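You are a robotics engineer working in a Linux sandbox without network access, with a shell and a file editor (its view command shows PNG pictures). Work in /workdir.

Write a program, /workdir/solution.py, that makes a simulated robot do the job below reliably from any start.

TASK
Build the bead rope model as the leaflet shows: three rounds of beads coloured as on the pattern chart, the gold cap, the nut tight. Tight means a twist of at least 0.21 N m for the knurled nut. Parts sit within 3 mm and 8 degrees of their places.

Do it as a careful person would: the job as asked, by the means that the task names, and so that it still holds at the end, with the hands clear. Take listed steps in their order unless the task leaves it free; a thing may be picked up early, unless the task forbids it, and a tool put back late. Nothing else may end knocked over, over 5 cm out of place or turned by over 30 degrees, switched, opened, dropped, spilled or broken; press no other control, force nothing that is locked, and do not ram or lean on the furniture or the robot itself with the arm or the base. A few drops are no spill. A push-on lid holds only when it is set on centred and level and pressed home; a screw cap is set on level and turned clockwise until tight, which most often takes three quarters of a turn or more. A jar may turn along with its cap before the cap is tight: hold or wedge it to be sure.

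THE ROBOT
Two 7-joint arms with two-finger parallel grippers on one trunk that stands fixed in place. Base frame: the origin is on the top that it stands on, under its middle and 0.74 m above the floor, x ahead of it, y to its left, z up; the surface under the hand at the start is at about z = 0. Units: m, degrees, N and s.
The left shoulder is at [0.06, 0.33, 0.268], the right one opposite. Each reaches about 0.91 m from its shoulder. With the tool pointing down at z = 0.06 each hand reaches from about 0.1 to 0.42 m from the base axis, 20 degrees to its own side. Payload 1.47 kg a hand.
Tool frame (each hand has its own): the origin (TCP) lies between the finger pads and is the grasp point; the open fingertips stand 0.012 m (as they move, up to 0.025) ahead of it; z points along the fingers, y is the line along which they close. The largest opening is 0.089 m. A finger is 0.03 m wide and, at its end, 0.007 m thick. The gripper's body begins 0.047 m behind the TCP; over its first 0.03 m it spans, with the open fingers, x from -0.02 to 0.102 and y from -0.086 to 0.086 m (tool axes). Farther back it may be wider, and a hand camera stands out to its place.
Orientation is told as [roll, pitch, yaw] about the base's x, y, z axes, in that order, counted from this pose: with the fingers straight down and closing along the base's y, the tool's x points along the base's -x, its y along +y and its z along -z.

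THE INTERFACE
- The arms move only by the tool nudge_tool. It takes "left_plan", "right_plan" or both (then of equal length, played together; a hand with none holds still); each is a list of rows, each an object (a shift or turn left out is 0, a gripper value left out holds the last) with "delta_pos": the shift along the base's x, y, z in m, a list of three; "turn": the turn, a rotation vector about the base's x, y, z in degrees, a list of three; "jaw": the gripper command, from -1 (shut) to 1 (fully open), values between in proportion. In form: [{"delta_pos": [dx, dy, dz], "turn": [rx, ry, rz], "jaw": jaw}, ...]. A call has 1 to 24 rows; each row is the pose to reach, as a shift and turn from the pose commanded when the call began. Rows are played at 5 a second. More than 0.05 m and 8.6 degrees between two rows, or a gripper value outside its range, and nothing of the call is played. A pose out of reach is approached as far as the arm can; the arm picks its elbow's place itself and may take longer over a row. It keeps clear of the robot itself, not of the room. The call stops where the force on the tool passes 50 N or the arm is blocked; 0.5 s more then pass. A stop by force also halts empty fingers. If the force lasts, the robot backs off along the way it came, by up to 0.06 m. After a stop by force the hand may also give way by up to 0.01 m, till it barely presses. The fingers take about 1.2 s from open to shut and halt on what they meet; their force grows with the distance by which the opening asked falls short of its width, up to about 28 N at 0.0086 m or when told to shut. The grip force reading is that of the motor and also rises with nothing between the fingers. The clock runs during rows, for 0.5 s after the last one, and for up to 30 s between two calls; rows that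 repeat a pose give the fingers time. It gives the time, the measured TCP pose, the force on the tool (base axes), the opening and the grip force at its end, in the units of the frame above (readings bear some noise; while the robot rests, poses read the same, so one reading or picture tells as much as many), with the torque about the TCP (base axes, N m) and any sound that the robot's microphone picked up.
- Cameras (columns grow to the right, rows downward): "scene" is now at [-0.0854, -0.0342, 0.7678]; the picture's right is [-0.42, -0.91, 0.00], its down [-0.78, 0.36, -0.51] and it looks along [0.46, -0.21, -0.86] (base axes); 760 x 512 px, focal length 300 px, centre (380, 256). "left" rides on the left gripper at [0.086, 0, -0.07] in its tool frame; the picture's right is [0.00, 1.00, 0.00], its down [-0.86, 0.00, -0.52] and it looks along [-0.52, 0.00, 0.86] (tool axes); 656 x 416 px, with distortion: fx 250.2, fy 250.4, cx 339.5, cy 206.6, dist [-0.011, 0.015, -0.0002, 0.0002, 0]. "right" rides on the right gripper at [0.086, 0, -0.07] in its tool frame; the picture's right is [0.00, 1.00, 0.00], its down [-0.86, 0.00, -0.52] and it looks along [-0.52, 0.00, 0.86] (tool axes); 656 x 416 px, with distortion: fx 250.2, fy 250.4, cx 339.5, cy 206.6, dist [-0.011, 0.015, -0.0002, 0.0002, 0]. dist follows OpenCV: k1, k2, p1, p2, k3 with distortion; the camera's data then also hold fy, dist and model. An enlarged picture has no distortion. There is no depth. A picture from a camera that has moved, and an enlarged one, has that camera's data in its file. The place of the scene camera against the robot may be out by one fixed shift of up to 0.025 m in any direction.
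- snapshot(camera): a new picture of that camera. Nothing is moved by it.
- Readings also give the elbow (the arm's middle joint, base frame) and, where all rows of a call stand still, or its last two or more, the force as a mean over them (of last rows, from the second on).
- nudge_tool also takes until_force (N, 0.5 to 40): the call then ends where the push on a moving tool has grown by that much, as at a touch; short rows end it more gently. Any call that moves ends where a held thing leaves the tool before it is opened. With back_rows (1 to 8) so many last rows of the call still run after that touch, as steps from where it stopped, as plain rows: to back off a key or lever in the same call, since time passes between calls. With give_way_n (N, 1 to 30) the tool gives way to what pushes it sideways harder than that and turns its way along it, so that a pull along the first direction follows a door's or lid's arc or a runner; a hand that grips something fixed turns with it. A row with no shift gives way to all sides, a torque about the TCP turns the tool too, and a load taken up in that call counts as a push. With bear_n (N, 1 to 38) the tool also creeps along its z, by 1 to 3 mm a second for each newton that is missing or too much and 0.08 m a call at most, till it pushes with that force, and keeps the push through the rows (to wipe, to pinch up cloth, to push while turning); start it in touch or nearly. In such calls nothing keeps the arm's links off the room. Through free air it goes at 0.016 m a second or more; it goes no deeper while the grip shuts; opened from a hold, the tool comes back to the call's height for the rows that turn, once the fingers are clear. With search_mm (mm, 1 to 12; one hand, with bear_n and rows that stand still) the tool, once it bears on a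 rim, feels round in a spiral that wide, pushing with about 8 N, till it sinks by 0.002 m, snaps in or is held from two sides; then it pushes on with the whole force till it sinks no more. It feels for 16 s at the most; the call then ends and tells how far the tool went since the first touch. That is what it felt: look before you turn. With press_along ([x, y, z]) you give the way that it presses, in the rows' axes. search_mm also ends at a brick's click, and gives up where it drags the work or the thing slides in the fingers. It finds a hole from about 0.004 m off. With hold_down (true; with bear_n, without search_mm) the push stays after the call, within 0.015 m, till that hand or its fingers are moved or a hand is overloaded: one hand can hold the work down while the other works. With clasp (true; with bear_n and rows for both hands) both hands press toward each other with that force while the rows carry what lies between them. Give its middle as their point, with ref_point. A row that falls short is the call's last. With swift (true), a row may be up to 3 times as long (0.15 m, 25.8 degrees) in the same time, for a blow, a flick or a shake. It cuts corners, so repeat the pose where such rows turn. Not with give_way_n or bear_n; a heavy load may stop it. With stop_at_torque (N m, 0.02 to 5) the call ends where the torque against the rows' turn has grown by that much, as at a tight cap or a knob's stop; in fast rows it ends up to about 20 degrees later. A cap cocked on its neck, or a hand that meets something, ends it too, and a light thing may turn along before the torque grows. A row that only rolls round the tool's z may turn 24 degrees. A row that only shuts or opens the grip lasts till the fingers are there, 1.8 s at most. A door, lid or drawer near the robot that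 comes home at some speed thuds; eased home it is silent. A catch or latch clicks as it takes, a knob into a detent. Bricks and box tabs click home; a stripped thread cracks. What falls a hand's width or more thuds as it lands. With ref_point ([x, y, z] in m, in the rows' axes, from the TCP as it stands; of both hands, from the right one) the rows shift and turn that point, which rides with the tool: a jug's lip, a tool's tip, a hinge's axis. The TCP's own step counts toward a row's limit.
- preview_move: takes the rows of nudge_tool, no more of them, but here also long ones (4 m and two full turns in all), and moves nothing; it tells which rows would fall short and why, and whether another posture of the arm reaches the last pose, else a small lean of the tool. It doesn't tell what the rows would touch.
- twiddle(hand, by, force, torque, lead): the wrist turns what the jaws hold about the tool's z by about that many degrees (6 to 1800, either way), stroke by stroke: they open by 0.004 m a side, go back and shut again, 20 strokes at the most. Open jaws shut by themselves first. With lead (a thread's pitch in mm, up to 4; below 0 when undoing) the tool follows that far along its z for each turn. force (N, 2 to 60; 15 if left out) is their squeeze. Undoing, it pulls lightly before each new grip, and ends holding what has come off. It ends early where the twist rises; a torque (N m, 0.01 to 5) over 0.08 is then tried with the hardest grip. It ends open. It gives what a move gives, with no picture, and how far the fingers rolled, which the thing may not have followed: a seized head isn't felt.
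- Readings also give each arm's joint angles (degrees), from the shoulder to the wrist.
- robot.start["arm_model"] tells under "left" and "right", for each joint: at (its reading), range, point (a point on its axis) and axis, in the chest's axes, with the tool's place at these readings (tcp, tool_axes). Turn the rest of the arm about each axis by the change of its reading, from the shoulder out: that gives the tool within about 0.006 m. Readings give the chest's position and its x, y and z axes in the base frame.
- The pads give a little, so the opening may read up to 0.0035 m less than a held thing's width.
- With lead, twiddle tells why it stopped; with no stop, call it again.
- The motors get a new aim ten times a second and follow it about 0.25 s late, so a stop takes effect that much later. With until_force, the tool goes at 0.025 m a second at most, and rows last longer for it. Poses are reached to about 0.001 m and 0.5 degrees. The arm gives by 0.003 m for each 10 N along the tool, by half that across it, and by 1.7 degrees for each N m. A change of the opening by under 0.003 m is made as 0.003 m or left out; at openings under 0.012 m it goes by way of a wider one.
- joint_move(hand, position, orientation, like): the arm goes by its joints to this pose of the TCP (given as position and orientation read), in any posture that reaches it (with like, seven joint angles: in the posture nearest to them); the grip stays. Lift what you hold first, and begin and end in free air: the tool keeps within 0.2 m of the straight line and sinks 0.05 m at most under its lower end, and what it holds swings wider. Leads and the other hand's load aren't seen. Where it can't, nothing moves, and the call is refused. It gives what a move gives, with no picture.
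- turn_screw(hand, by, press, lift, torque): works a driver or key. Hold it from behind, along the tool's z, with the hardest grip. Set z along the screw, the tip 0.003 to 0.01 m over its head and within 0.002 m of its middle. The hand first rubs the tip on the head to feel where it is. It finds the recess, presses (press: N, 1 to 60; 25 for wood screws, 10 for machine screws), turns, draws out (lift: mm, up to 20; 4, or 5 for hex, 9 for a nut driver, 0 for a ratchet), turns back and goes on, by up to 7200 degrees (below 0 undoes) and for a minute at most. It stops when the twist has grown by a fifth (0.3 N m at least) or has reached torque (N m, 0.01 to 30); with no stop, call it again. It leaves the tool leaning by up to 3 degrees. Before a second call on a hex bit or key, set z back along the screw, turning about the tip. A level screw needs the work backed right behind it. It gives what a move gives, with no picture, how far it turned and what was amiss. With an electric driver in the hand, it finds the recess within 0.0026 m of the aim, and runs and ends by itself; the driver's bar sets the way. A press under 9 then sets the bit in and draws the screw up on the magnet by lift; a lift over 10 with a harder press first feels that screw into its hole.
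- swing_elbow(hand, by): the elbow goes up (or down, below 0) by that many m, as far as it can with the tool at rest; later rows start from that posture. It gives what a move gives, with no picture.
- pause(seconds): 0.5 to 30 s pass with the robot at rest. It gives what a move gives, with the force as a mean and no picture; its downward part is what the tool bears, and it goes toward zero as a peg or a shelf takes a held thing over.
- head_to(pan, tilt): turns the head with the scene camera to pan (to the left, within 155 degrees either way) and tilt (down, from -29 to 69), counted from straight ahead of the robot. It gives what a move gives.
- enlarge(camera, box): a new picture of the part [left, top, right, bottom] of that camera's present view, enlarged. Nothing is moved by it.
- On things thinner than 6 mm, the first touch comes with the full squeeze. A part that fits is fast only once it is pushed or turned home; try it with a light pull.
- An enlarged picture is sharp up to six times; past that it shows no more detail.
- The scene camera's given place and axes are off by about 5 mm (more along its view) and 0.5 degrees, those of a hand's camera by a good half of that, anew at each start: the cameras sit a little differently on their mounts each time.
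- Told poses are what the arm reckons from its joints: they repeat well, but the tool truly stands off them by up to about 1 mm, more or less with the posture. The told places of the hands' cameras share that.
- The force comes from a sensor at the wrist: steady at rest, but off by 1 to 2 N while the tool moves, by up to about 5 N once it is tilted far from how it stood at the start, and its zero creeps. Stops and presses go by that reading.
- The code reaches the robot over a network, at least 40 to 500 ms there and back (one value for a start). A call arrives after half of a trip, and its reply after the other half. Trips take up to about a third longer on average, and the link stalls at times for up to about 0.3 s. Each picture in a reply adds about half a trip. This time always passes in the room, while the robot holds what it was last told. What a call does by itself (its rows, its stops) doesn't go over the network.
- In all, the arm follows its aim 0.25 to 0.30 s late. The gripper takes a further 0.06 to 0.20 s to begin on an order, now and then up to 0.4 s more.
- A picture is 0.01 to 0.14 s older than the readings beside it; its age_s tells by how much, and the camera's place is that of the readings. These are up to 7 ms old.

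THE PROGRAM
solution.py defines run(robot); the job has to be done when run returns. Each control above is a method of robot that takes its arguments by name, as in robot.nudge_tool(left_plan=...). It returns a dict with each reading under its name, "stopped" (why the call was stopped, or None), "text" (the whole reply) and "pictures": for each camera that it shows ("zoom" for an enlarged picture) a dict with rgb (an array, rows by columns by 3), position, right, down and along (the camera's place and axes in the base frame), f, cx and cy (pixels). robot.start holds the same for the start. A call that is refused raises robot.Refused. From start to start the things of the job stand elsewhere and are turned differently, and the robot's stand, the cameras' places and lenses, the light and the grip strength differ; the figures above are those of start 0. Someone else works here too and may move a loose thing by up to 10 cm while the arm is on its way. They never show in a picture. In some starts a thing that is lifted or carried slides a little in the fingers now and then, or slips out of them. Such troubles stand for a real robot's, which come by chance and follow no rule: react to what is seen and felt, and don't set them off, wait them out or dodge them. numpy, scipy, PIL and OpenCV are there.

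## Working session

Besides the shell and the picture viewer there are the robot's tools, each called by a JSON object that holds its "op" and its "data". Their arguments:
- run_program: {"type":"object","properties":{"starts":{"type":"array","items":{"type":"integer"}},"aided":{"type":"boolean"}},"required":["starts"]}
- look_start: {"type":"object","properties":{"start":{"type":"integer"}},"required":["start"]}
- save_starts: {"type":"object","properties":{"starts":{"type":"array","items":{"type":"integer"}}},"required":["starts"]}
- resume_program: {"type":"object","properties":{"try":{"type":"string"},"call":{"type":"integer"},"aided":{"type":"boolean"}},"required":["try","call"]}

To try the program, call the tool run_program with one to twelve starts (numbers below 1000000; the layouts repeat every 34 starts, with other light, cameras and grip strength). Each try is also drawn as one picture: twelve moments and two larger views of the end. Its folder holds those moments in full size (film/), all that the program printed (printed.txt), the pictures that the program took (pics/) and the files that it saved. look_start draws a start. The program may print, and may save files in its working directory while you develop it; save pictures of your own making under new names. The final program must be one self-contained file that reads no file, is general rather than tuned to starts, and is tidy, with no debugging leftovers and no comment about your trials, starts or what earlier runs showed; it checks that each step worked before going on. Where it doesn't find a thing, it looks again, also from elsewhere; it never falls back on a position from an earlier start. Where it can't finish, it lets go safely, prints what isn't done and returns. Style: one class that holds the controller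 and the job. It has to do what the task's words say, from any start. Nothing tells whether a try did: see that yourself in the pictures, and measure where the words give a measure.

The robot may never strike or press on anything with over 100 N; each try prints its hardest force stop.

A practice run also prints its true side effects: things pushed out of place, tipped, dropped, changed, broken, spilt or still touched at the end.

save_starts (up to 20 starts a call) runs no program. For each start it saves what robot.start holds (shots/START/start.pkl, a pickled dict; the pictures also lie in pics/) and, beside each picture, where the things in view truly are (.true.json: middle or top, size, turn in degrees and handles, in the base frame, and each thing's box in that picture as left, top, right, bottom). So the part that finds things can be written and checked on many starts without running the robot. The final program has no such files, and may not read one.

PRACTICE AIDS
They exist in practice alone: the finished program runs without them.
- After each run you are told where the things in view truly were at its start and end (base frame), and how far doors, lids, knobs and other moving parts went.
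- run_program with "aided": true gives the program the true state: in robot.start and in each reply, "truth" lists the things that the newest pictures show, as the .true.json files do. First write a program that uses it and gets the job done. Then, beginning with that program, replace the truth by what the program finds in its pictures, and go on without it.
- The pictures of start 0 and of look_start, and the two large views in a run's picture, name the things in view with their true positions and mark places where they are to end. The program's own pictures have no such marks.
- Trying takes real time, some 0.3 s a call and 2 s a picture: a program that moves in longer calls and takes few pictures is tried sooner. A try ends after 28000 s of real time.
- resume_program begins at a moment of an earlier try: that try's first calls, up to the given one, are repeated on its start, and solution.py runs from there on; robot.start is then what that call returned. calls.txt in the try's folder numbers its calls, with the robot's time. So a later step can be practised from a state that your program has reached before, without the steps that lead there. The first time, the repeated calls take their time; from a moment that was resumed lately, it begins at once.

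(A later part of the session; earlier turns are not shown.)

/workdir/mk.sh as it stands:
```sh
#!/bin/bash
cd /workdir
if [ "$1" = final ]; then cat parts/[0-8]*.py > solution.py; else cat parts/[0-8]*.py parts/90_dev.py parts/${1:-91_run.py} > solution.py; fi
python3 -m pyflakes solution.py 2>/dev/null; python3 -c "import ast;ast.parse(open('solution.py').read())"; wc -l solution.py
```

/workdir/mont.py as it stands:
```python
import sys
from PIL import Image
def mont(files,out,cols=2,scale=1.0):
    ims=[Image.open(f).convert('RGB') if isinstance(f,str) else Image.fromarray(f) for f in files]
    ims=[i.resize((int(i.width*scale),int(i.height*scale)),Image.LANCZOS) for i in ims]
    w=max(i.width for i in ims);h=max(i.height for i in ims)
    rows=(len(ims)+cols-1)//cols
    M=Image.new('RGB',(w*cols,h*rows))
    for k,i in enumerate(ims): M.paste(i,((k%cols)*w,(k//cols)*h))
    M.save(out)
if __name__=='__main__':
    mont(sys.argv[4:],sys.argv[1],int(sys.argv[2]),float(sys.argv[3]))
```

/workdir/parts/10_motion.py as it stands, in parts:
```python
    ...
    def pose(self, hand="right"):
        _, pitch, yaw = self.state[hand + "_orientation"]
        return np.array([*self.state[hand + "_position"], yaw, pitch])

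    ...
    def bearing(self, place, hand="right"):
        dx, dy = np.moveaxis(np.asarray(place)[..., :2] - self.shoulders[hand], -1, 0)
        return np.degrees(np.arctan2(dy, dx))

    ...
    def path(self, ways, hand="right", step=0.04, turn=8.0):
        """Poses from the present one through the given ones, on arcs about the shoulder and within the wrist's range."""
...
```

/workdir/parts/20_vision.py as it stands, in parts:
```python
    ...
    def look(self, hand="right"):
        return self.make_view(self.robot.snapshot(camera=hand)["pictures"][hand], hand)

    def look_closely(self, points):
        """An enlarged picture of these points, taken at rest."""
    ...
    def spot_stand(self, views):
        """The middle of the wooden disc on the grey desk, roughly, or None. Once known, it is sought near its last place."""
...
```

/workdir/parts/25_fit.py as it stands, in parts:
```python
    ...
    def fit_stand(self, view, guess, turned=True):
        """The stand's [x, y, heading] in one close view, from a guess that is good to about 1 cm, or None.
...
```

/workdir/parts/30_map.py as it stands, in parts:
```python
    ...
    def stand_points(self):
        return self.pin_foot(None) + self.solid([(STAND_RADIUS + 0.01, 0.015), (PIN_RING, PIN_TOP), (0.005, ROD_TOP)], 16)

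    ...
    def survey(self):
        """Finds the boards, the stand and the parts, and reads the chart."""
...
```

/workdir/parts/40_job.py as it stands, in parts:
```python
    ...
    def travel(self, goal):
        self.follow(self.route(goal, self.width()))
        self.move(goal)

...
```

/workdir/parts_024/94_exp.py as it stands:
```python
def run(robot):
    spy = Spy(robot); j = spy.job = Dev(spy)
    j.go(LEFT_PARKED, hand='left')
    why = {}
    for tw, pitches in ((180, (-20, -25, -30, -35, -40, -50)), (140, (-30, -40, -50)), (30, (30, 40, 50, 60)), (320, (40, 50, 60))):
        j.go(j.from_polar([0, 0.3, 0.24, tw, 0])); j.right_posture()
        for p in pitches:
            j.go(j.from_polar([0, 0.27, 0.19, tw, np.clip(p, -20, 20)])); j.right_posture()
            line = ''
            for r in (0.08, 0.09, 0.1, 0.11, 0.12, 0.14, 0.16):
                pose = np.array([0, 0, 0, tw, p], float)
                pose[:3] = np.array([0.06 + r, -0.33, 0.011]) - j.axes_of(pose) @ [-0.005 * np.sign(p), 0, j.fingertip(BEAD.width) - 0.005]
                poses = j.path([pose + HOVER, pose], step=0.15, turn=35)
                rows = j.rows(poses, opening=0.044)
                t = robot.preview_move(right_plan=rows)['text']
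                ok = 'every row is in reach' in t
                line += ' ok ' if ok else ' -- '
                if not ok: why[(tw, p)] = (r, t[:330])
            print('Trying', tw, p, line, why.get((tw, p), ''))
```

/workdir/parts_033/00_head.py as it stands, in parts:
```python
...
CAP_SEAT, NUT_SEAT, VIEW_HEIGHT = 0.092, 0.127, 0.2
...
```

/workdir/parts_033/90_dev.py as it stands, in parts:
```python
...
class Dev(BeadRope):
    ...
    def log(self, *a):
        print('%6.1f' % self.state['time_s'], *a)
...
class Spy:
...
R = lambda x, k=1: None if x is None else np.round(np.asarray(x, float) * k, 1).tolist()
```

{"op": "run_program", "data": {"starts": [20,21,22,23,24,25,26,27,28,29]}}

```text
start 20: the program ran to its end; ended at 1251 s after 894 calls; force stops 0; side effects: none; picture: runs/034_start20/film.png
truly, at the start (base frame, m): pin stand middle [0.474, -0.219, 0.068], turned -45.0 degrees; pink model bead middle [0.552, -0.323, 0.011], turned -95.0 degrees; yellow model bead middle [0.62, -0.247, 0.011], turned 77.0 degrees; teal model bead middle [0.358, -0.442, 0.011], turned 97.0 degrees; pink model bead middle [0.176, 0.055, 0.011], turned -103.0 degrees; yellow model bead middle [0.4, -0.008, 0.011], turned 106.0 degrees; teal model bead middle [0.565, -0.146, 0.011], turned 127.0 degrees; teal model bead middle [0.475, -0.069, 0.011], turned -142.0 degrees; pink model bead middle [0.697, -0.534, 0.011], turned -158.0 degrees; yellow model bead middle [0.305, 0.068, 0.011], turned -149.0 degrees; teal model bead middle [0.196, -0.286, 0.011], turned -120.0 degrees; pink model bead middle [0.185, -0.098, 0.011], turned -24.0 degrees; yellow model bead middle [0.314, -0.149, 0.011], turned -39.0 degrees; yellow model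 bead middle [0.634, -0.582, 0.011], turned -57.0 degrees; teal model bead middle [0.371, -0.361, 0.011], turned -22.0 degrees; pink model bead middle [0.584, -0.451, 0.011], turned -143.0 degrees
truly, at the end (base frame, m): pin stand middle [0.474, -0.219, 0.068], turned -45.0 degrees; pink model bead middle [0.497, -0.243, 0.037], turned -73.0 degrees; yellow model bead middle [0.442, -0.228, 0.037], turned 81.0 degrees; teal model bead middle [0.497, -0.242, 0.059], turned 152.0 degrees; pink model bead middle [0.465, -0.251, 0.081], turned -172.0 degrees; yellow model bead middle [0.465, -0.251, 0.059], turned 96.0 degrees; teal model bead middle [0.451, -0.197, 0.059], turned 24.0 degrees; teal model bead middle [0.466, -0.251, 0.037], turned -133.0 degrees; pink model bead middle [0.483, -0.188, 0.081], turned -135.0 degrees; yellow model bead middle [0.497, -0.243, 0.081], turned -163.0 degrees; teal model bead middle [0.441, -0.228, 0.081], turned -124.0 degrees; pink model bead middle [0.442, -0.228, 0.059], turned -91.0 degrees; yellow model bead middle [0.451, -0.196, 0.081], turned -21.0 degrees; teal model bead middle [0.483, -0.187, 0.037], turned 6.0 degrees; pink model bead middle [0.505, -0.212, 0.059], turned -97.0 degrees; yellow model bead middle [0.506, -0.211, 0.037], turned -57.0 degrees
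Trying again: a part slipped out of the fingers
The bead rope model is built and its nut is tight.

start 21: the program ran to its end; ended at 1128 s after 802 calls; force stops 0; side effects: none; picture: runs/034_start21/film.png
truly, at the start (base frame, m): pin stand middle [0.376, -0.174, 0.068], turned -45.0 degrees; pink model bead middle [0.421, -0.328, 0.011], turned -131.0 degrees; yellow model bead middle [0.224, -0.354, 0.011], turned 7.0 degrees; teal model bead middle [0.592, -0.296, 0.011], turned -138.0 degrees; pink model bead middle [0.149, 0.083, 0.011], turned -49.0 degrees; yellow model bead middle [0.036, 0.123, 0.011], turned -11.0 degrees; teal model bead middle [0.621, -0.385, 0.011], turned 88.0 degrees; teal model bead middle [0.442, -0.041, 0.011], turned 74.0 degrees; pink model bead middle [0.292, -0.318, 0.011], turned -161.0 degrees; yellow model bead middle [0.164, -0.255, 0.011], turned -104.0 degrees; teal model bead middle [0.29, 0.104, 0.011], turned -127.0 degrees; pink model bead middle [0.121, -0.126, 0.011], turned -90.0 degrees; yellow model bead middle [0.491, -0.313, 0.011], turned 52.0 degrees; yellow model bead middle [0.528, -0.482, 0.011], turned 84.0 degrees; teal model bead middle [0.589, -0.151, 0.011], turned 111.0 degrees; pink model bead middle [0.508, -0.131, 0.011], turned -100.0 degrees
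truly, at the end (base frame, m): pin stand middle [0.376, -0.174, 0.068], turned -45.0 degrees; pink model bead middle [0.344, -0.183, 0.059], turned -108.0 degrees; yellow model bead middle [0.4, -0.196, 0.081], turned 65.0 degrees; teal model bead middle [0.4, -0.196, 0.059], turned -99.0 degrees; pink model bead middle [0.368, -0.206, 0.081], turned -97.0 degrees; teal model bead middle [0.344, -0.183, 0.081], turned 118.0 degrees; teal model bead middle [0.367, -0.205, 0.037], turned 53.0 degrees; pink model bead middle [0.408, -0.164, 0.059], turned -117.0 degrees; yellow model bead middle [0.353, -0.15, 0.081], turned -108.0 degrees; teal model bead middle [0.352, -0.151, 0.059], turned -158.0 degrees; pink model bead middle [0.384, -0.141, 0.081], turned -109.0 degrees; yellow model bead middle [0.344, -0.183, 0.037], turned 75.0 degrees; yellow model bead middle [0.384, -0.141, 0.059], turned 145.0 degrees; teal model bead middle [0.384, -0.141, 0.037], turned 126.0 degrees; pink model bead middle [0.399, -0.197, 0.037], turned -69.0 degrees; yellow model bead middle [0.407, -0.165, 0.037], turned -113.0 degrees
The bead rope model is built and its nut is tight.

start 22: the program ran to its end; ended at 607 s after 442 calls; force stops 0; side effects: none; picture: runs/034_start22/film.png
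truly, at the start (base frame, m): pin stand middle [0.497, -0.242, 0.068], turned -58.0 degrees; pink model bead middle [0.565, -0.624, 0.011], turned -7.0 degrees; yellow model bead middle [0.696, -0.482, 0.011], turned -88.0 degrees; teal model bead middle [0.688, -0.251, 0.011], turned -63.0 degrees; pink model bead middle [0.276, -0.181, 0.011], turned -162.0 degrees; yellow model bead middle [0.172, -0.064, 0.011], turned 26.0 degrees; teal model bead middle [0.469, -0.466, 0.011], turned -142.0 degrees; teal model bead middle [0.623, -0.545, 0.011], turned -98.0 degrees; pink model bead middle [0.403, -0.578, 0.011], turned 108.0 degrees; yellow model bead middle [0.45, -0.11, 0.011], turned 89.0 degrees; teal model bead middle [0.152, -0.211, 0.011], turned 164.0 degrees; pink model bead middle [0.223, -0.243, 0.011], turned 133.0 degrees; yellow model bead middle [0.538, -0.11, 0.011], turned 38.0 degrees; yellow model bead middle [0.734, -0.389, 0.011], turned 120.0 degrees; teal model bead middle [0.344, -0.284, 0.011], turned -44.0 degrees; pink model bead middle [0.635, -0.358, 0.011], turned -176.0 degrees
truly, at the end (base frame, m): pin stand middle [0.497, -0.242, 0.068], turned -58.0 degrees; pink model bead middle [0.565, -0.624, 0.011], turned -7.0 degrees; yellow model bead middle [0.696, -0.482, 0.011], turned -88.0 degrees; teal model bead middle [0.688, -0.251, 0.011], turned -63.0 degrees; pink model bead middle [0.276, -0.181, 0.011], turned -162.0 degrees; yellow model bead middle [0.172, -0.064, 0.011], turned 26.0 degrees; teal model bead middle [0.469, -0.466, 0.011], turned -142.0 degrees; teal model bead middle [0.623, -0.545, 0.011], turned -98.0 degrees; pink model bead middle [0.403, -0.578, 0.011], turned 108.0 degrees; yellow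 model bead middle [0.45, -0.11, 0.011], turned 89.0 degrees; teal model bead middle [0.152, -0.211, 0.011], turned 164.0 degrees; pink model bead middle [0.223, -0.243, 0.011], turned 133.0 degrees; yellow model bead middle [0.538, -0.11, 0.011], turned 38.0 degrees; yellow model bead middle [0.734, -0.389, 0.011], turned 120.0 degrees; teal model bead middle [0.344, -0.284, 0.011], turned -44.0 degrees; pink model bead middle [0.635, -0.358, 0.011], turned -176.0 degrees
Not done: round 1 of the beads, round 2 of the beads, round 3 of the beads, the gold cap, the nut on the rod, the nut tight

start 23: the program ran to its end; ended at 1147 s after 818 calls; force stops 0; side effects: none; picture: runs/034_start23/film.png
truly, at the start (base frame, m): pin stand middle [0.468, -0.25, 0.068], turned -41.0 degrees; pink model bead middle [0.71, -0.443, 0.011], turned -107.0 degrees; yellow model bead middle [0.535, -0.544, 0.011], turned 37.0 degrees; teal model bead middle [0.48, -0.401, 0.011], turned 133.0 degrees; pink model bead middle [0.238, -0.165, 0.011], turned 37.0 degrees; yellow model bead middle [0.173, 0.075, 0.011], turned -159.0 degrees; teal model bead middle [0.429, -0.444, 0.011], turned -49.0 degrees; teal model bead middle [0.665, -0.366, 0.011], turned 58.0 degrees; pink model bead middle [0.511, -0.598, 0.011], turned 67.0 degrees; yellow model bead middle [0.601, -0.206, 0.011], turned -89.0 degrees; teal model bead middle [0.418, -0.368, 0.011], turned -160.0 degrees; pink model bead middle [0.37, 0.043, 0.011], turned -163.0 degrees; yellow model bead middle [0.57, -0.312, 0.011], turned -54.0 degrees; yellow model bead middle [0.303, -0.419, 0.011], turned -110.0 degrees; teal model bead middle [0.641, -0.296, 0.011], turned 147.0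 degrees; pink model bead middle [0.347, -0.218, 0.011], turned 168.0 degrees
truly, at the end (base frame, m): pin stand middle [0.468, -0.25, 0.068], turned -41.0 degrees; pink model bead middle [0.5, -0.239, 0.059], turned -42.0 degrees; teal model bead middle [0.461, -0.283, 0.037], turned 174.0 degrees; pink model bead middle [0.443, -0.229, 0.037], turned 27.0 degrees; yellow model bead middle [0.493, -0.272, 0.081], turned -60.0 degrees; teal model bead middle [0.438, -0.262, 0.081], turned -19.0 degrees; teal model bead middle [0.499, -0.239, 0.081], turned 89.0 degrees; pink model bead middle [0.474, -0.217, 0.081], turned -168.0 degrees; yellow model bead middle [0.437, -0.261, 0.037], turned -107.0 degrees; teal model bead middle [0.475, -0.218, 0.037], turned -127.0 degrees; pink model bead middle [0.437, -0.262, 0.059], turned 137.0 degrees; yellow model bead middle [0.499, -0.239, 0.037], turned -29.0 degrees; yellow model bead middle [0.474, -0.219, 0.059], turned -64.0 degrees; teal model bead middle [0.494, -0.272, 0.059], turned 164.0 degrees; pink model bead middle [0.493, -0.272, 0.037], turned 170.0 degrees; yellow model bead middle [0.443, -0.23, 0.081], turned -108.0 degrees
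Trying again: a part slipped out of the fingers
Trying again: a part slipped out of the fingers
The bead rope model is built and its nut is tight.

start 24: the program ran to its end; ended at 1375 s after 877 calls; force stops 0; side effects: none; picture: runs/034_start24/film.png
truly, at the start (base frame, m): pin stand middle [0.396, -0.265, 0.068], turned -39.0 degrees; pink model bead middle [0.557, -0.444, 0.011], turned -1.0 degrees; yellow model bead middle [0.459, -0.551, 0.011], turned 99.0 degrees; teal model bead middle [0.646, -0.437, 0.011], turned -108.0 degrees; pink model bead middle [0.227, -0.106, 0.011], turned 118.0 degrees; yellow model bead middle [0.161, -0.06, 0.011], turned 175.0 degrees; teal model bead middle [0.542, -0.645, 0.011], turned -171.0 degrees; teal model bead middle [0.34, -0.092, 0.011], turned -41.0 degrees; pink model bead middle [0.497, -0.375, 0.011], turned -86.0 degrees; yellow model bead middle [0.101, -0.145, 0.011], turned 96.0 degrees; teal model bead middle [0.397, -0.482, 0.011], turned -29.0 degrees; pink model bead middle [0.214, -0.21, 0.011], turned 43.0 degrees; yellow model bead middle [0.308, -0.152, 0.011], turned 89.0 degrees; yellow model bead middle [0.287, -0.394, 0.011], turned 63.0 degrees; teal model bead middle [0.565, -0.323, 0.011], turned 180.0 degrees; pink model bead middle [0.473, -0.484, 0.011], turned -146.0 degrees
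truly, at the end (base frame, m): pin stand middle [0.396, -0.265, 0.068], turned -40.0 degrees; pink model bead middle [0.426, -0.253, 0.059], turned 44.0 degrees; yellow model bead middle [0.401, -0.233, 0.059], turned 141.0 degrees; teal model bead middle [0.371, -0.245, 0.059], turned -57.0 degrees; pink model bead middle [0.365, -0.277, 0.059], turned 80.0 degrees; teal model bead middle [0.364, -0.276, 0.081], turned -131.0 degrees; teal model bead middle [0.39, -0.297, 0.037], turned -47.0 degrees; pink model bead middle [0.421, -0.286, 0.037], turned -67.0 degrees; yellow model bead middle [0.37, -0.244, 0.081], turned 162.0 degrees; pink model bead middle [0.401, -0.232, 0.081], turned -83.0 degrees; yellow model bead middle [0.365, -0.277, 0.037], turned 59.0 degrees; yellow model bead middle [0.426, -0.253, 0.037], turned 83.0 degrees; teal model bead middle [0.401, -0.233, 0.037], turned -160.0 degrees; pink model bead middle [0.371, -0.244, 0.037], turned -114.0 degrees; teal model bead middle [0.426, -0.254, 0.081], turned 93.0 degrees; gold end cap middle [0.396, -0.266, 0.109], turned -79.0 degrees
The bead rope model is built and its nut is tight.

start 25: the program ran to its end; ended at 1442 s after 815 calls; force stops 0; side effects: none; picture: runs/034_start25/film.png
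truly, at the start (base frame, m): pin stand middle [0.509, -0.205, 0.068], turned 128.0 degrees; pink model bead middle [0.323, -0.393, 0.011], turned 21.0 degrees; yellow model bead middle [0.557, -0.499, 0.011], turned -31.0 degrees; teal model bead middle [0.714, -0.443, 0.011], turned 22.0 degrees; pink model bead middle [0.225, -0.331, 0.011], turned 9.0 degrees; yellow model bead middle [0.113, 0.083, 0.011], turned 139.0 degrees; teal model bead middle [0.616, -0.534, 0.011], turned -37.0 degrees; teal model bead middle [0.242, -0.182, 0.011], turned 99.0 degrees; pink model bead middle [0.309, -0.203, 0.011], turned 11.0 degrees; yellow model bead middle [0.114, -0.044, 0.011], turned 1.0 degrees; teal model bead middle [0.418, -0.036, 0.011], turned -52.0 degrees; pink model bead middle [0.116, -0.218, 0.011], turned -75.0 degrees; yellow model bead middle [0.761, -0.479, 0.011], turned -165.0 degrees; yellow model bead middle [0.537, -0.358, 0.011], turned -26.0 degrees; teal model bead middle [0.628, -0.397, 0.011], turned -115.0 degrees; pink model bead middle [0.71, -0.58, 0.011], turned -41.0 degrees
truly, at the end (base frame, m): pin stand middle [0.509, -0.205, 0.068], turned 128.0 degrees; pink model bead middle [0.475, -0.21, 0.059], turned 61.0 degrees; yellow model bead middle [0.541, -0.2, 0.037], turned 20.0 degrees; teal model bead middle [0.477, -0.21, 0.081], turned 62.0 degrees; pink model bead middle [0.521, -0.174, 0.081], turned 53.0 degrees; yellow model bead middle [0.529, -0.23, 0.081], turned 71.0 degrees; teal model bead middle [0.541, -0.201, 0.081], turned -4.0 degrees; teal model bead middle [0.489, -0.179, 0.059], turned 91.0 degrees; pink model bead middle [0.489, -0.179, 0.037], turned 21.0 degrees; yellow model bead middle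 [0.495, -0.236, 0.059], turned -89.0 degrees; teal model bead middle [0.497, -0.236, 0.037], turned -44.0 degrees; pink model bead middle [0.496, -0.235, 0.081], turned -124.0 degrees; yellow model bead middle [0.488, -0.179, 0.081], turned -32.0 degrees; yellow model bead middle [0.476, -0.21, 0.037], turned 1.0 degrees; teal model bead middle [0.529, -0.23, 0.059], turned -79.0 degrees; pink model bead middle [0.542, -0.2, 0.059], turned -81.0 degrees
The bead rope model is built and its nut is tight.

start 26: the program ran to its end; ended at 1426 s after 901 calls; force stops 0; side effects: none; picture: runs/034_start26/film.png
truly, at the start (base frame, m): pin stand middle [0.445, -0.137, 0.068], turned 153.0 degrees; pink model bead middle [0.443, -0.343, 0.011], turned -123.0 degrees; yellow model bead middle [0.382, -0.279, 0.011], turned -44.0 degrees; teal model bead middle [0.602, -0.365, 0.011], turned 23.0 degrees; pink model bead middle [0.105, 0.143, 0.011], turned -24.0 degrees; yellow model bead middle [0.185, -0.127, 0.011], turned 119.0 degrees; teal model bead middle [0.554, -0.205, 0.011], turned -76.0 degrees; teal model bead middle [0.474, -0.39, 0.011], turned 112.0 degrees; pink model bead middle [0.579, -0.308, 0.011], turned -4.0 degrees; yellow model bead middle [0.168, -0.031, 0.011], turned -155.0 degrees; teal model bead middle [0.34, -0.014, 0.011], turned -100.0 degrees; pink model bead middle [0.128, 0.016, 0.011], turned -177.0 degrees; yellow model bead middle [0.339, -0.232, 0.011], turned 5.0 degrees; yellow model bead middle [0.426, -0.462, 0.011], turned 147.0 degrees; teal model bead middle [0.307, -0.346, 0.011], turned -13.0 degrees; pink model bead middle [0.391, -0.521, 0.011], turned -108.0 degrees
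truly, at the end (base frame, m): pin stand middle [0.446, -0.136, 0.068], turned 153.0 degrees; pink model bead middle [0.444, -0.104, 0.037], turned -111.0 degrees; yellow model bead middle [0.475, -0.151, 0.037], turned -16.0 degrees; teal model bead middle [0.475, -0.152, 0.081], turned -1.0 degrees; pink model bead middle [0.475, -0.152, 0.059], turned -61.0 degrees; yellow model bead middle [0.472, -0.118, 0.059], turned 100.0 degrees; teal model bead middle [0.472, -0.118, 0.037], turned -40.0 degrees; teal model bead middle [0.416, -0.123, 0.081], turned 172.0 degrees; pink model bead middle [0.447, -0.169, 0.037], turned 26.0 degrees; yellow model bead middle [0.418, -0.155, 0.059], turned 171.0 degrees; teal model bead middle [0.418, -0.155, 0.037], turned -107.0 degrees; pink model bead middle [0.473, -0.119, 0.081], turned -170.0 degrees; yellow model bead middle [0.417, -0.122, 0.037], turned 43.0 degrees; yellow model bead middle [0.447, -0.17, 0.081], turned -149.0 degrees; teal model bead middle [0.443, -0.104, 0.059], turned 31.0 degrees; pink model bead middle [0.416, -0.121, 0.059], turned -40.0 degrees
Trying again: a part slipped out of the fingers
The bead rope model is built and its nut is tight.

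start 27: the program ran to its end; ended at 1112 s after 799 calls; force stops 0; side effects: none; picture: runs/034_start27/film.png
truly, at the start (base frame, m): pin stand middle [0.504, -0.269, 0.068], turned -129.0 degrees; pink model bead middle [0.455, -0.44, 0.011], turned 180.0 degrees; yellow model bead middle [0.359, -0.506, 0.011], turned -153.0 degrees; teal model bead middle [0.626, -0.357, 0.011], turned -14.0 degrees; pink model bead middle [0.23, 0.103, 0.011], turned 61.0 degrees; yellow model bead middle [0.215, -0.094, 0.011], turned 43.0 degrees; teal model bead middle [0.398, -0.418, 0.011], turned 58.0 degrees; teal model bead middle [0.51, -0.493, 0.011], turned -169.0 degrees; pink model bead middle [0.238, -0.331, 0.011], turned -21.0 degrees; yellow model bead middle [0.423, -0.357, 0.011], turned 165.0 degrees; teal model bead middle [0.277, 0.061, 0.011], turned 31.0 degrees; pink model bead middle [0.123, -0.12, 0.011], turned -157.0 degrees; yellow model bead middle [0.62, -0.2, 0.011], turned 174.0 degrees; yellow model bead middle [0.594, -0.421, 0.011], turned -93.0 degrees; teal model bead middle [0.358, -0.189, 0.011], turned 162.0 degrees; pink model bead middle [0.286, -0.16, 0.011], turned -36.0 degrees
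truly, at the end (base frame, m): pin stand middle [0.504, -0.269, 0.068], turned -129.0 degrees; pink model bead middle [0.492, -0.239, 0.037], turned -131.0 degrees; yellow model bead middle [0.524, -0.243, 0.059], turned -99.0 degrees; teal model bead middle [0.525, -0.243, 0.037], turned 14.0 degrees; pink model bead middle [0.524, -0.243, 0.081], turned 54.0 degrees; yellow model bead middle [0.515, -0.3, 0.081], turned 1.0 degrees; teal model bead middle [0.491, -0.239, 0.059], turned 98.0 degrees; teal model bead middle [0.47, -0.264, 0.081], turned -130.0 degrees; pink model bead middle [0.482, -0.296, 0.081], turned -166.0 degrees; yellow model bead middle [0.537, -0.274, 0.037], turned -139.0 degrees; teal model bead middle [0.536, -0.275, 0.081], turned -25.0 degrees; pink model bead middle [0.47, -0.264, 0.059], turned 151.0 degrees; yellow model bead middle [0.483, -0.294, 0.059], turned 171.0 degrees; yellow model bead middle [0.471, -0.265, 0.037], turned -78.0 degrees; teal model bead middle [0.483, -0.295, 0.037], turned 170.0 degrees; pink model bead middle [0.516, -0.299, 0.037], turned -57.0 degrees
The bead rope model is built and its nut is tight.

start 28: the program ran to its end; ended at 1179 s after 868 calls; force stops 0; side effects: none; picture: runs/034_start28/film.png
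truly, at the start (base frame, m): pin stand middle [0.403, -0.148, 0.068], turned -45.0 degrees; pink model bead middle [0.295, -0.109, 0.011], turned 52.0 degrees; yellow model bead middle [0.491, -0.273, 0.011], turned -75.0 degrees; teal model bead middle [0.529, -0.374, 0.011], turned 110.0 degrees; pink model bead middle [0.159, -0.207, 0.011], turned 52.0 degrees; yellow model bead middle [0.324, -0.236, 0.011], turned -98.0 degrees; teal model bead middle [0.544, -0.185, 0.011], turned -86.0 degrees; teal model bead middle [0.39, -0.538, 0.011], turned -114.0 degrees; pink model bead middle [0.333, -0.338, 0.011], turned -168.0 degrees; yellow model bead middle [0.377, 0.003, 0.011], turned 175.0 degrees; teal model bead middle [0.057, -0.052, 0.011], turned -25.0 degrees; pink model bead middle [0.197, 0.159, 0.011], turned -36.0 degrees; yellow model bead middle [0.591, -0.257, 0.011], turned -35.0 degrees; yellow model bead middle [0.538, -0.49, 0.011], turned -165.0 degrees; teal model bead middle [0.295, 0.098, 0.011], turned 45.0 degrees; pink model bead middle [0.448, -0.436, 0.011], turned 83.0 degrees
truly, at the end (base frame, m): pin stand middle [0.403, -0.148, 0.068], turned -45.0 degrees; yellow model bead middle [0.435, -0.14, 0.037], turned -44.0 degrees; teal model bead middle [0.395, -0.18, 0.037], turned 157.0 degrees; pink model bead middle [0.394, -0.18, 0.081], turned 22.0 degrees; yellow model bead middle [0.411, -0.116, 0.059], turned -34.0 degrees; teal model bead middle [0.411, -0.116, 0.037], turned -55.0 degrees; teal model bead middle [0.371, -0.156, 0.081], turned -55.0 degrees; pink model bead middle [0.426, -0.171, 0.037], turned -105.0 degrees; yellow model bead middle [0.372, -0.157, 0.037], turned 158.0 degrees; teal model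 bead middle [0.434, -0.14, 0.081], turned 39.0 degrees; pink model bead middle [0.434, -0.139, 0.059], turned -59.0 degrees; yellow model bead middle [0.394, -0.179, 0.059], turned 0.0 degrees; yellow model bead middle [0.426, -0.171, 0.081], turned -75.0 degrees; teal model bead middle [0.426, -0.171, 0.059], turned 7.0 degrees; pink model bead middle [0.371, -0.157, 0.059], turned 125.0 degrees; yellow model bead middle [0.38, -0.124, 0.081], turned -114.0 degrees
The bead rope model is built and its nut is tight.

start 29: the program ran to its end; ended at 1437 s after 804 calls; force stops 0; side effects: none; picture: runs/034_start29/film.png
truly, at the start (base frame, m): pin stand middle [0.518, -0.221, 0.068], turned 51.0 degrees; pink model bead middle [0.392, -0.341, 0.011], turned 33.0 degrees; yellow model bead middle [0.526, -0.405, 0.011], turned -27.0 degrees; teal model bead middle [0.48, -0.632, 0.011], turned -123.0 degrees; pink model bead middle [0.297, -0.257, 0.011], turned -161.0 degrees; yellow model bead middle [0.451, -0.121, 0.011], turned -91.0 degrees; teal model bead middle [0.523, -0.497, 0.011], turned -99.0 degrees; teal model bead middle [0.34, -0.378, 0.011], turned -140.0 degrees; pink model bead middle [0.605, -0.545, 0.011], turned 133.0 degrees; yellow model bead middle [0.221, -0.08, 0.011], turned -55.0 degrees; teal model bead middle [0.221, 0.124, 0.011], turned -146.0 degrees; pink model bead middle [0.29, -0.115, 0.011], turned -120.0 degrees; yellow model bead middle [0.6, -0.464, 0.011], turned 31.0 degrees; yellow model bead middle [0.619, -0.407, 0.011], turned 21.0 degrees; teal model bead middle [0.592, -0.331, 0.011], turned 131.0 degrees; pink model bead middle [0.378, -0.234, 0.011], turned -129.0 degrees
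truly, at the end (base frame, m): pin stand middle [0.518, -0.221, 0.068], turned 51.0 degrees; pink model bead middle [0.507, -0.191, 0.037], turned 66.0 degrees; yellow model bead middle [0.55, -0.226, 0.037], turned 10.0 degrees; teal model bead middle [0.506, -0.191, 0.059], turned -53.0 degrees; pink model bead middle [0.486, -0.216, 0.059], turned -154.0 degrees; yellow model bead middle [0.486, -0.216, 0.037], turned -83.0 degrees; teal model bead middle [0.53, -0.253, 0.059], turned -41.0 degrees; teal model bead middle [0.496, -0.246, 0.037], turned -109.0 degrees; pink model bead middle [0.539, -0.195, 0.081], turned 161.0 degrees; yellow model bead middle [0.53, -0.252, 0.081], turned -87.0 degrees; teal model bead middle [0.55, -0.227, 0.081], turned 154.0 degrees; pink model bead middle [0.55, -0.226, 0.059], turned -116.0 degrees; yellow model bead middle [0.497, -0.246, 0.059], turned 77.0 degrees; yellow model bead middle [0.538, -0.196, 0.059], turned 49.0 degrees; teal model bead middle [0.539, -0.196, 0.037], turned 170.0 degrees; pink model bead middle [0.53, -0.252, 0.037], turned -116.0 degrees
The bead rope model is built and its nut is tight.
```

```bash
cd /workdir; ls runs/034_start22 runs/034_start22/pics | head -120; cat runs/034_start22/printed.txt; wc -l runs/034_start22/calls.txt; cut -c1-170 runs/034_start22/calls.txt | sed -n 60,170p
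```

```text
runs/034_start22:
calls.txt
film
film.png
pics
printed.txt
solution.py

runs/034_start22/pics:
000_left.json
000_left.png
000_right.json
000_right.png
000_scene.json
000_scene.png
004_right.json
004_right.png
006_right.json
006_right.png
008_right.json
008_right.png
011_right.json
011_right.png
013_right.json
013_right.png
015_right.json
015_right.png
020_right.json
020_right.png
022_zoom.json
022_zoom.png
027_right.json
027_right.png
030_zoom.json
030_zoom.png
035_right.json
035_right.png
037_zoom.json
037_zoom.png
042_right.json
042_right.png
044_zoom.json
044_zoom.png
050_zoom.json
050_zoom.png
054_right.json
054_right.png
057_right.json
057_right.png
060_zoom.json
060_zoom.png
071_zoom.json
071_zoom.png
081_zoom.json
081_zoom.png
091_zoom.json
091_zoom.png
095_right.json
095_right.png
102_right.json
102_right.png
105_right.json
105_right.png
107_right.json
107_right.png
109_right.json
109_right.png
112_right.json
112_right.png
114_right.json
114_right.png
124_right.json
124_right.png
131_right.json
131_right.png
133_right.json
133_right.png
135_right.json
135_right.png
138_right.json
138_right.png
140_right.json
140_right.png
142_right.json
142_right.png
152_right.json
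152_right.png
159_right.json
159_right.png
161_right.json
161_right.png
163_right.json
163_right.png
165_right.json
165_right.png
168_right.json
168_right.png
170_right.json
170_right.png
179_right.json
179_right.png
186_right.json
186_right.png
188_right.json
188_right.png
190_right.json
190_right.png
192_right.json
192_right.png
195_right.json
195_right.png
197_right.json
197_right.png
206_right.json
206_right.png
212_right.json
212_right.png
215_right.json
215_right.png
217_right.json
Not done: round 1 of the beads, round 2 of the beads, round 3 of the beads, the gold cap, the nut on the rod, the nut tight
442 runs/034_start22/calls.txt
60 74.1 s nudge_tool
61 77.0 s nudge_tool
62 78.0 s nudge_tool
63 79.0 s nudge_tool
64 80.0 s nudge_tool
65 81.1 s nudge_tool
66 82.2 s pause
67 82.3 s enlarge
68 83.5 s nudge_tool
69 84.5 s nudge_tool
70 85.5 s nudge_tool
71 86.5 s nudge_tool
72 89.0 s nudge_tool
73 90.6 s nudge_tool
74 92.0 s nudge_tool
75 93.1 s pause
76 93.2 s enlarge
77 95.1 s nudge_tool
78 98.5 s nudge_tool
79 98.6 s snapshot
80 99.7 s nudge_tool
81 103.1 s nudge_tool
82 104.4 s joint_move
83 105.2 s nudge_tool
84 106.8 s nudge_tool
85 106.9 s snapshot
86 109.2 s nudge_tool
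87 109.3 s snapshot
88 111.6 s nudge_tool
89 111.7 s snapshot
90 114.0 s nudge_tool
91 114.1 s snapshot
92 116.5 s nudge_tool
93 116.5 s snapshot
94 118.9 s nudge_tool
95 119.0 s snapshot
96 121.0 s nudge_tool
97 122.5 s joint_move
98 123.8 s joint_move
99 127.1 s nudge_tool
100 130.2 s nudge_tool
101 131.4 s joint_move
102 132.6 s joint_move
103 132.7 s snapshot
104 133.7 s nudge_tool
105 137.1 s nudge_tool
106 138.4 s joint_move
107 139.2 s nudge_tool
108 140.6 s nudge_tool
109 140.7 s snapshot
110 143.0 s nudge_tool
111 143.1 s snapshot
112 145.4 s nudge_tool
113 145.5 s snapshot
114 147.9 s nudge_tool
115 148.0 s snapshot
116 150.3 s nudge_tool
117 150.4 s snapshot
118 152.8 s nudge_tool
119 152.9 s snapshot
120 155.0 s nudge_tool
121 156.4 s joint_move
122 157.8 s joint_move
123 161.0 s nudge_tool
124 164.1 s nudge_tool
125 165.3 s joint_move
126 166.5 s joint_move
127 166.6 s snapshot
128 167.6 s nudge_tool
129 171.0 s nudge_tool
130 172.3 s joint_move
131 173.1 s nudge_tool
132 174.5 s nudge_tool
133 174.6 s snapshot
134 176.9 s nudge_tool
135 177.0 s snapshot
136 179.3 s nudge_tool
137 179.4 s snapshot
138 181.7 s nudge_tool
139 181.8 s snapshot
140 184.1 s nudge_tool
141 184.2 s snapshot
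142 186.6 s nudge_tool
143 186.7 s snapshot
144 188.7 s nudge_tool
145 190.1 s joint_move
146 191.4 s joint_move
147 194.7 s nudge_tool
148 197.7 s nudge_tool
149 198.9 s joint_move
150 200.1 s joint_move
151 200.2 s snapshot
152 201.2 s nudge_tool
153 204.6 s nudge_tool
154 205.9 s joint_move
155 206.7 s nudge_tool
156 208.1 s nudge_tool
157 208.2 s snapshot
158 210.5 s nudge_tool
159 210.6 s snapshot
160 212.9 s nudge_tool
161 213.0 s snapshot
162 215.4 s nudge_tool
163 215.6 s snapshot
164 217.9 s nudge_tool
165 218.0 s snapshot
166 220.3 s nudge_tool
167 220.4 s snapshot
168 222.5 s nudge_tool
169 223.9 s joint_move
170 225.3 s joint_move
```

View /workdir/runs/034_start22/film.png

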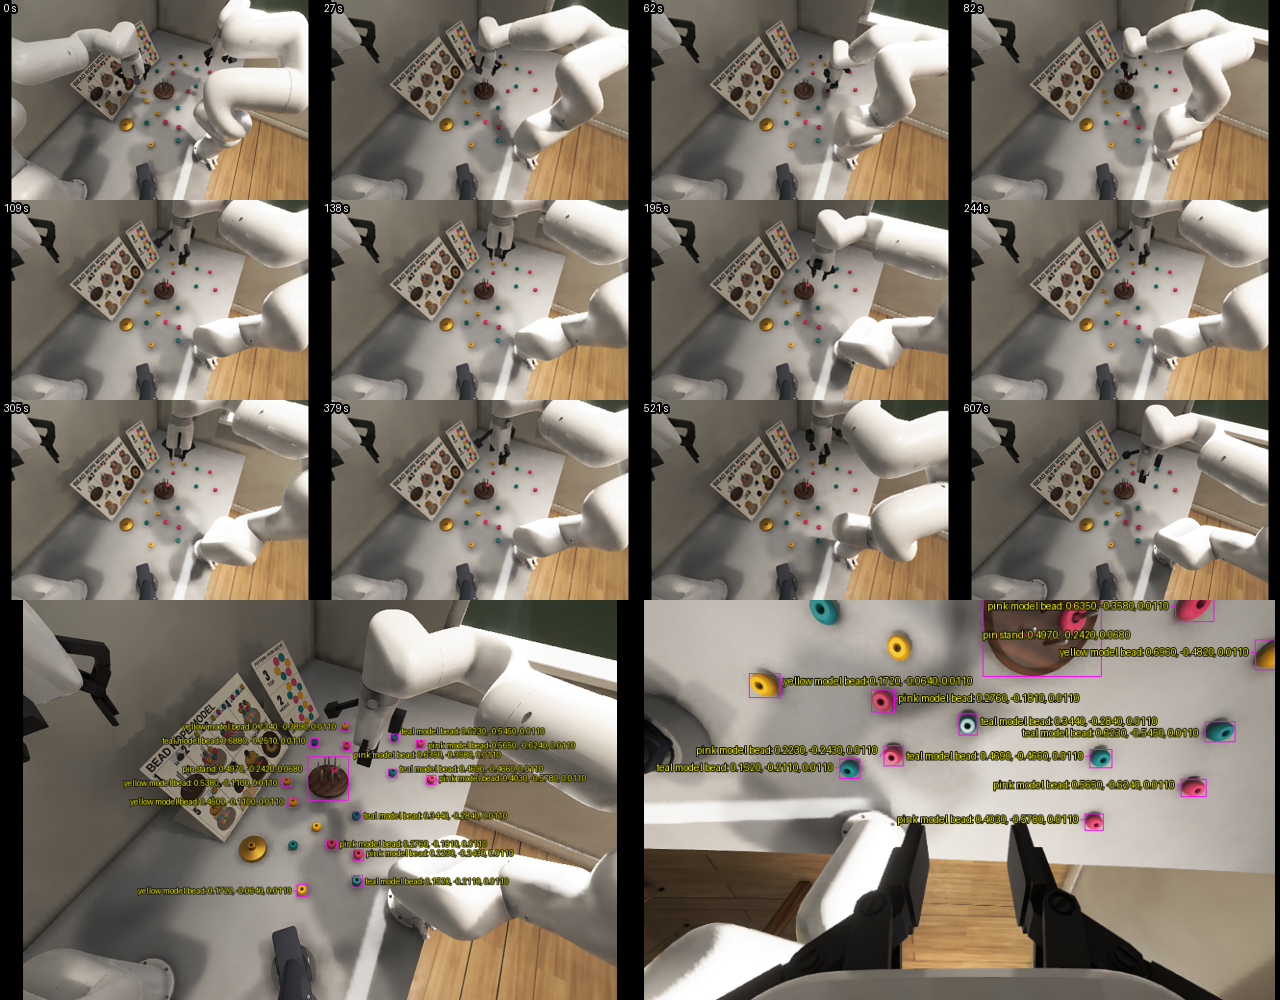

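```bash
cd /workdir; cat off.py; cat runs/034_start22/pics/124_right.json; python3 - <<'E'
from PIL import Image
import os
d='runs/034_start22/pics/'
n=['095','102','107','112','124','152']
W=Image.new('RGB',(656*2,416*3))
for i,k in enumerate(n): W.paste(Image.open(d+k+'_right.png').convert('RGB'),(656*(i%2),416*(i//2)))
if os.path.exists('v/a.png'): os.remove('v/a.png')
W.save('v/a.png')
E
```

```text
import numpy as np, cv2, time, json, pickle, glob, copy, sys
from mont import mont
exec(''.join(open(f).read() for f in sorted(glob.glob('/workdir/parts/[0-8]*.py'))))
np.set_printoptions(precision=4,suppress=True,linewidth=200)
def rundir(run,start): return '/workdir/runs/%03d_start%d'%(run,start)
def L(run,start,n,job=None):
    """job and view of picture n"""
    pic,st,truth,mem=pickle.load(open(rundir(run,start)+'/p%03d.pkl'%n,'rb'))
    j=job or BeadRope.__new__(BeadRope)
    if job is None: j.__dict__.update(mem)
    j.state=st; j.truth=truth
    v=j.make_view(pic,'right'); v.n=n
    return j,v
def count(run,start): return len(glob.glob(rundir(run,start)+'/p*.pkl'))
def u8(v,g=1): return np.uint8(np.clip(np.maximum(v.rgb,0)**g*255,0,255))
def dots(im,P,c=(0,0,255),r=1):
    for p in np.reshape(P,(-1,2)):
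        if abs(p).max()<3000: cv2.circle(im,(int(round(p[0])),int(round(p[1]))),r,c,-1)
    return im
def label(im,t):
    cv2.putText(im,str(t),(4,18),0,0.6,(0,0,0),3); cv2.putText(im,str(t),(4,18),0,0.6,(255,255,255),1); return im
R=lambda x,k=1: None if x is None else np.round(np.asarray(x,float)*k,1).tolist()
{"position": [0.4043, -0.2177, 0.2589], "right": [0.7553, -0.6552, -0.0041], "down": [-0.5573, -0.6457, 0.522], "along": [-0.3447, -0.392, -0.8529], "f": 250.2, "cx": 339.5, "cy": 206.6, "fy": 250.4, "dist": [-0.011, 0.015, -0.0002, 0.0002, 0], "model": "radial", "age_s": 0.046}
```

View /workdir/v/a.png

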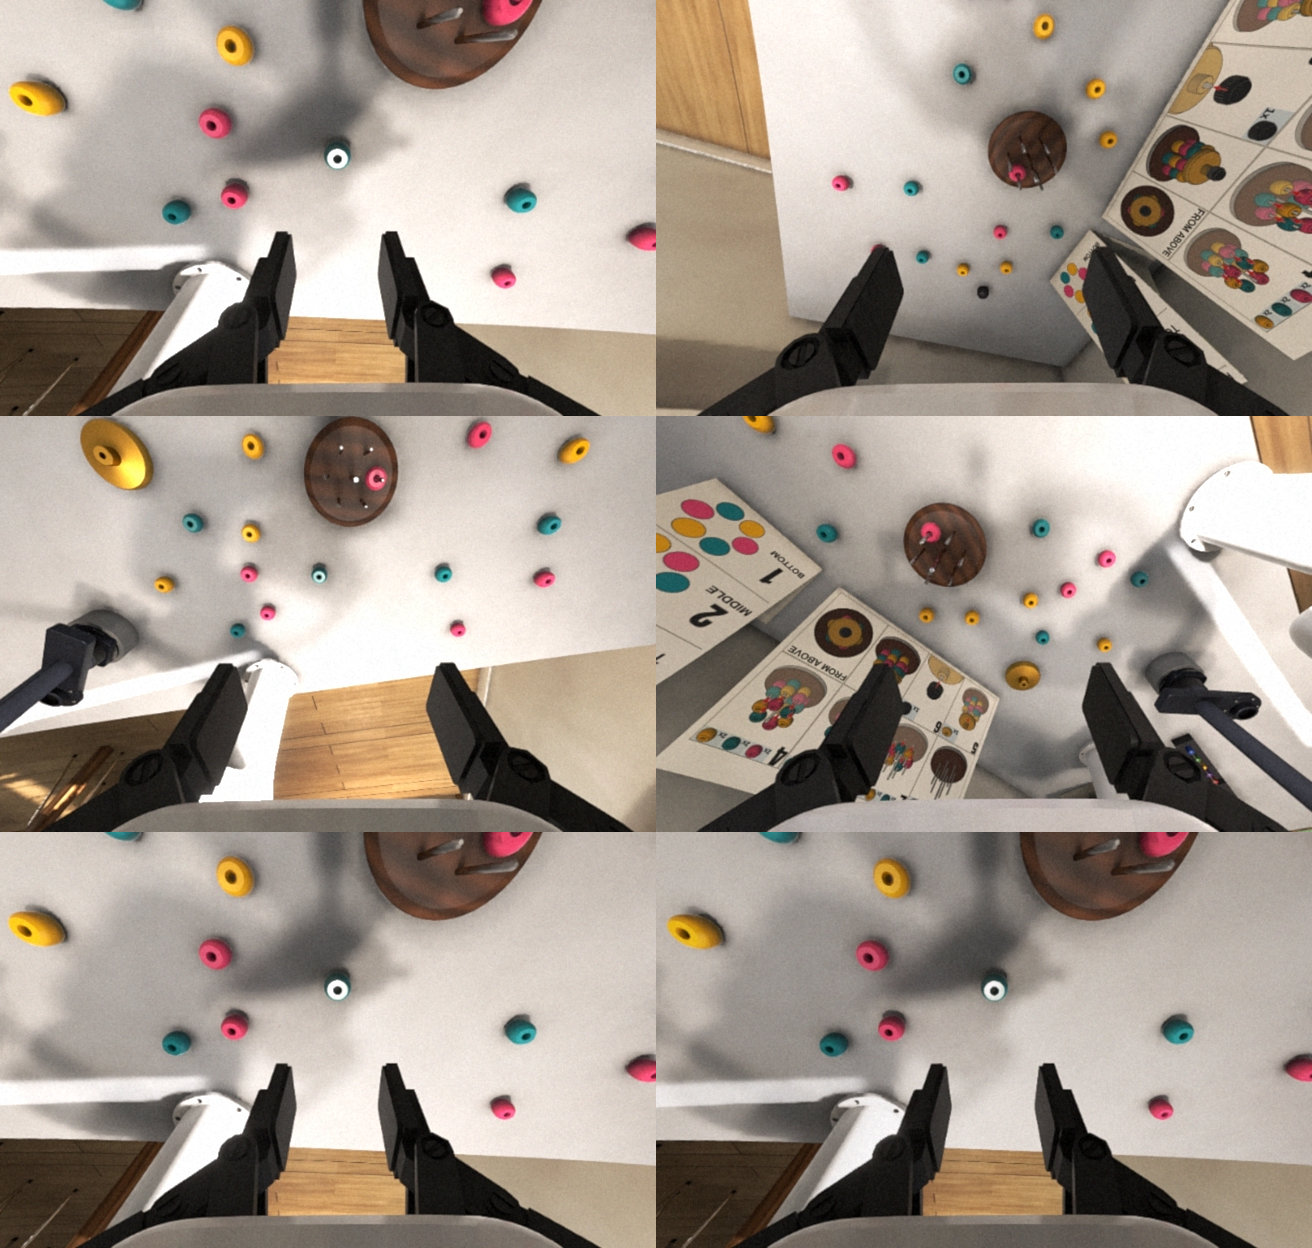

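```bash
cd /workdir; cat parts/94_exp.py | head -30; cat > parts/96_glare.py <<'E'

LOG = open('log.txt', 'w')
_print = print
def print(*a, **k):
    _print(*a, file=LOG, flush=True)
def run(robot):
    spy = Spy(robot); job = spy.job = Dev(spy)
    job.survey()
    true = job.stand.copy()
    for twist in range(20, 331, 10):
        job.travel(np.array([*true[:2], VIEW_HEIGHT, job.bearing(true) + twist, 0]))
        place = job.spot_stand([job.look()])
        view = job.look_closely(job.stand_points())
        fit = job.fit_stand(view, true, turned=False); fit2 = job.fit_stand(view, true + [0.003, 0.003, 5])
        job.log(job.n, twist, R(job.pose()[3]), None if place is None else R(place - true[:2], 1e3), None if fit is None else R(fit - true, [1e3, 1e3, 1]), None if fit2 is None else R(fit2 - true, [1e3, 1e3, 1]))
E
./mk.sh 96_glare.py
```

```text
def run(robot):
    spy = Spy(robot); j = spy.job = Dev(spy)
    j.go(LEFT_PARKED, hand='left')
    def grip(r, p, tw=180, b=0):
        pose = np.array([0, 0, 0, tw + b, p], float)
        pose[:3] = np.array([0.06, -0.33, 0.011]) + r * j.unit(b) - j.axes_of(pose) @ [-0.005 * np.sign(p), 0, j.fingertip(BEAD.width) - 0.005]
        return pose
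    j.go(j.from_polar([0, 0.3, 0.24, 180, 0]), opening=0.044); j.right_posture()
    for b in (90, 45, 0):
      j.go(j.from_polar([b, 0.27, 0.19, 180, -20])); j.right_posture()
      for op in (0.044, 0.06, 0.075, 0.089):
        j.set_opening(op); line = ''
        for p in (-20, -25, -30, -35):
            line += ' | %d ' % p
            for r in (0.08, 0.085, 0.09, 0.095, 0.1, 0.105, 0.11):
                pose = grip(r, p, 180, b)
                line += '+' if j.in_reach([pose + HOVER, pose]) else '-'
        print('Trying', b, op, line)
    pose = grip(0.0985, -30)
    print('Trying', j.go(pose + HOVER), j.pose()); j.look()
    print('Trying', j.go(pose, step=0.004, until_force=6), j.pose(), pose); j.look()
    j.set_opening(0.01); print('Trying', j.width(), j.pose(), j.state['text'][:300]); j.look()
    print('Trying', j.go(pose + HOVER), j.pose(), j.width(), j.state['text'][:300]); j.look()
    print('Trying', j.go(j.from_polar([0, 0.27, 0.19, 180, -20])), j.pose(), j.width(), j.state['text'][:300]); j.look()
1685 solution.py
```

{"op": "run_program", "data": {"starts": [22], "aided": true}}

```text
start 22: the program ran to its end; ended at 194 s after 234 calls; force stops 0; side effects: none; picture: runs/035_start22/film.png
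truly, at the start (base frame, m): pin stand middle [0.497, -0.242, 0.068], turned -58.0 degrees; pink model bead middle [0.565, -0.624, 0.011], turned -7.0 degrees; yellow model bead middle [0.696, -0.482, 0.011], turned -88.0 degrees; teal model bead middle [0.688, -0.251, 0.011], turned -63.0 degrees; pink model bead middle [0.276, -0.181, 0.011], turned -162.0 degrees; yellow model bead middle [0.172, -0.064, 0.011], turned 26.0 degrees; teal model bead middle [0.469, -0.466, 0.011], turned -142.0 degrees; teal model bead middle [0.623, -0.545, 0.011], turned -98.0 degrees; pink model bead middle [0.403, -0.578, 0.011], turned 108.0 degrees; yellow model bead middle [0.45, -0.11, 0.011], turned 89.0 degrees; teal model bead middle [0.152, -0.211, 0.011], turned 164.0 degrees; pink model bead middle [0.223, -0.243, 0.011], turned 133.0 degrees; yellow model bead middle [0.538, -0.11, 0.011], turned 38.0 degrees; yellow model bead middle [0.734, -0.389, 0.011], turned 120.0 degrees; teal model bead middle [0.344, -0.284, 0.011], turned -44.0 degrees; pink model bead middle [0.635, -0.358, 0.011], turned -176.0 degrees
truly, at the end (base frame, m): pin stand middle [0.497, -0.242, 0.068], turned -58.0 degrees; pink model bead middle [0.565, -0.624, 0.011], turned -7.0 degrees; yellow model bead middle [0.696, -0.482, 0.011], turned -88.0 degrees; teal model bead middle [0.688, -0.251, 0.011], turned -63.0 degrees; pink model bead middle [0.276, -0.181, 0.011], turned -162.0 degrees; yellow model bead middle [0.172, -0.064, 0.011], turned 26.0 degrees; teal model bead middle [0.469, -0.466, 0.011], turned -142.0 degrees; teal model bead middle [0.623, -0.545, 0.011], turned -98.0 degrees; pink model bead middle [0.403, -0.578, 0.011], turned 108.0 degrees; yellow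 model bead middle [0.45, -0.11, 0.011], turned 89.0 degrees; teal model bead middle [0.152, -0.211, 0.011], turned 164.0 degrees; pink model bead middle [0.223, -0.243, 0.011], turned 133.0 degrees; yellow model bead middle [0.538, -0.11, 0.011], turned 38.0 degrees; yellow model bead middle [0.734, -0.389, 0.011], turned 120.0 degrees; teal model bead middle [0.344, -0.284, 0.011], turned -44.0 degrees; pink model bead middle [0.635, -0.358, 0.011], turned -176.0 degrees
```

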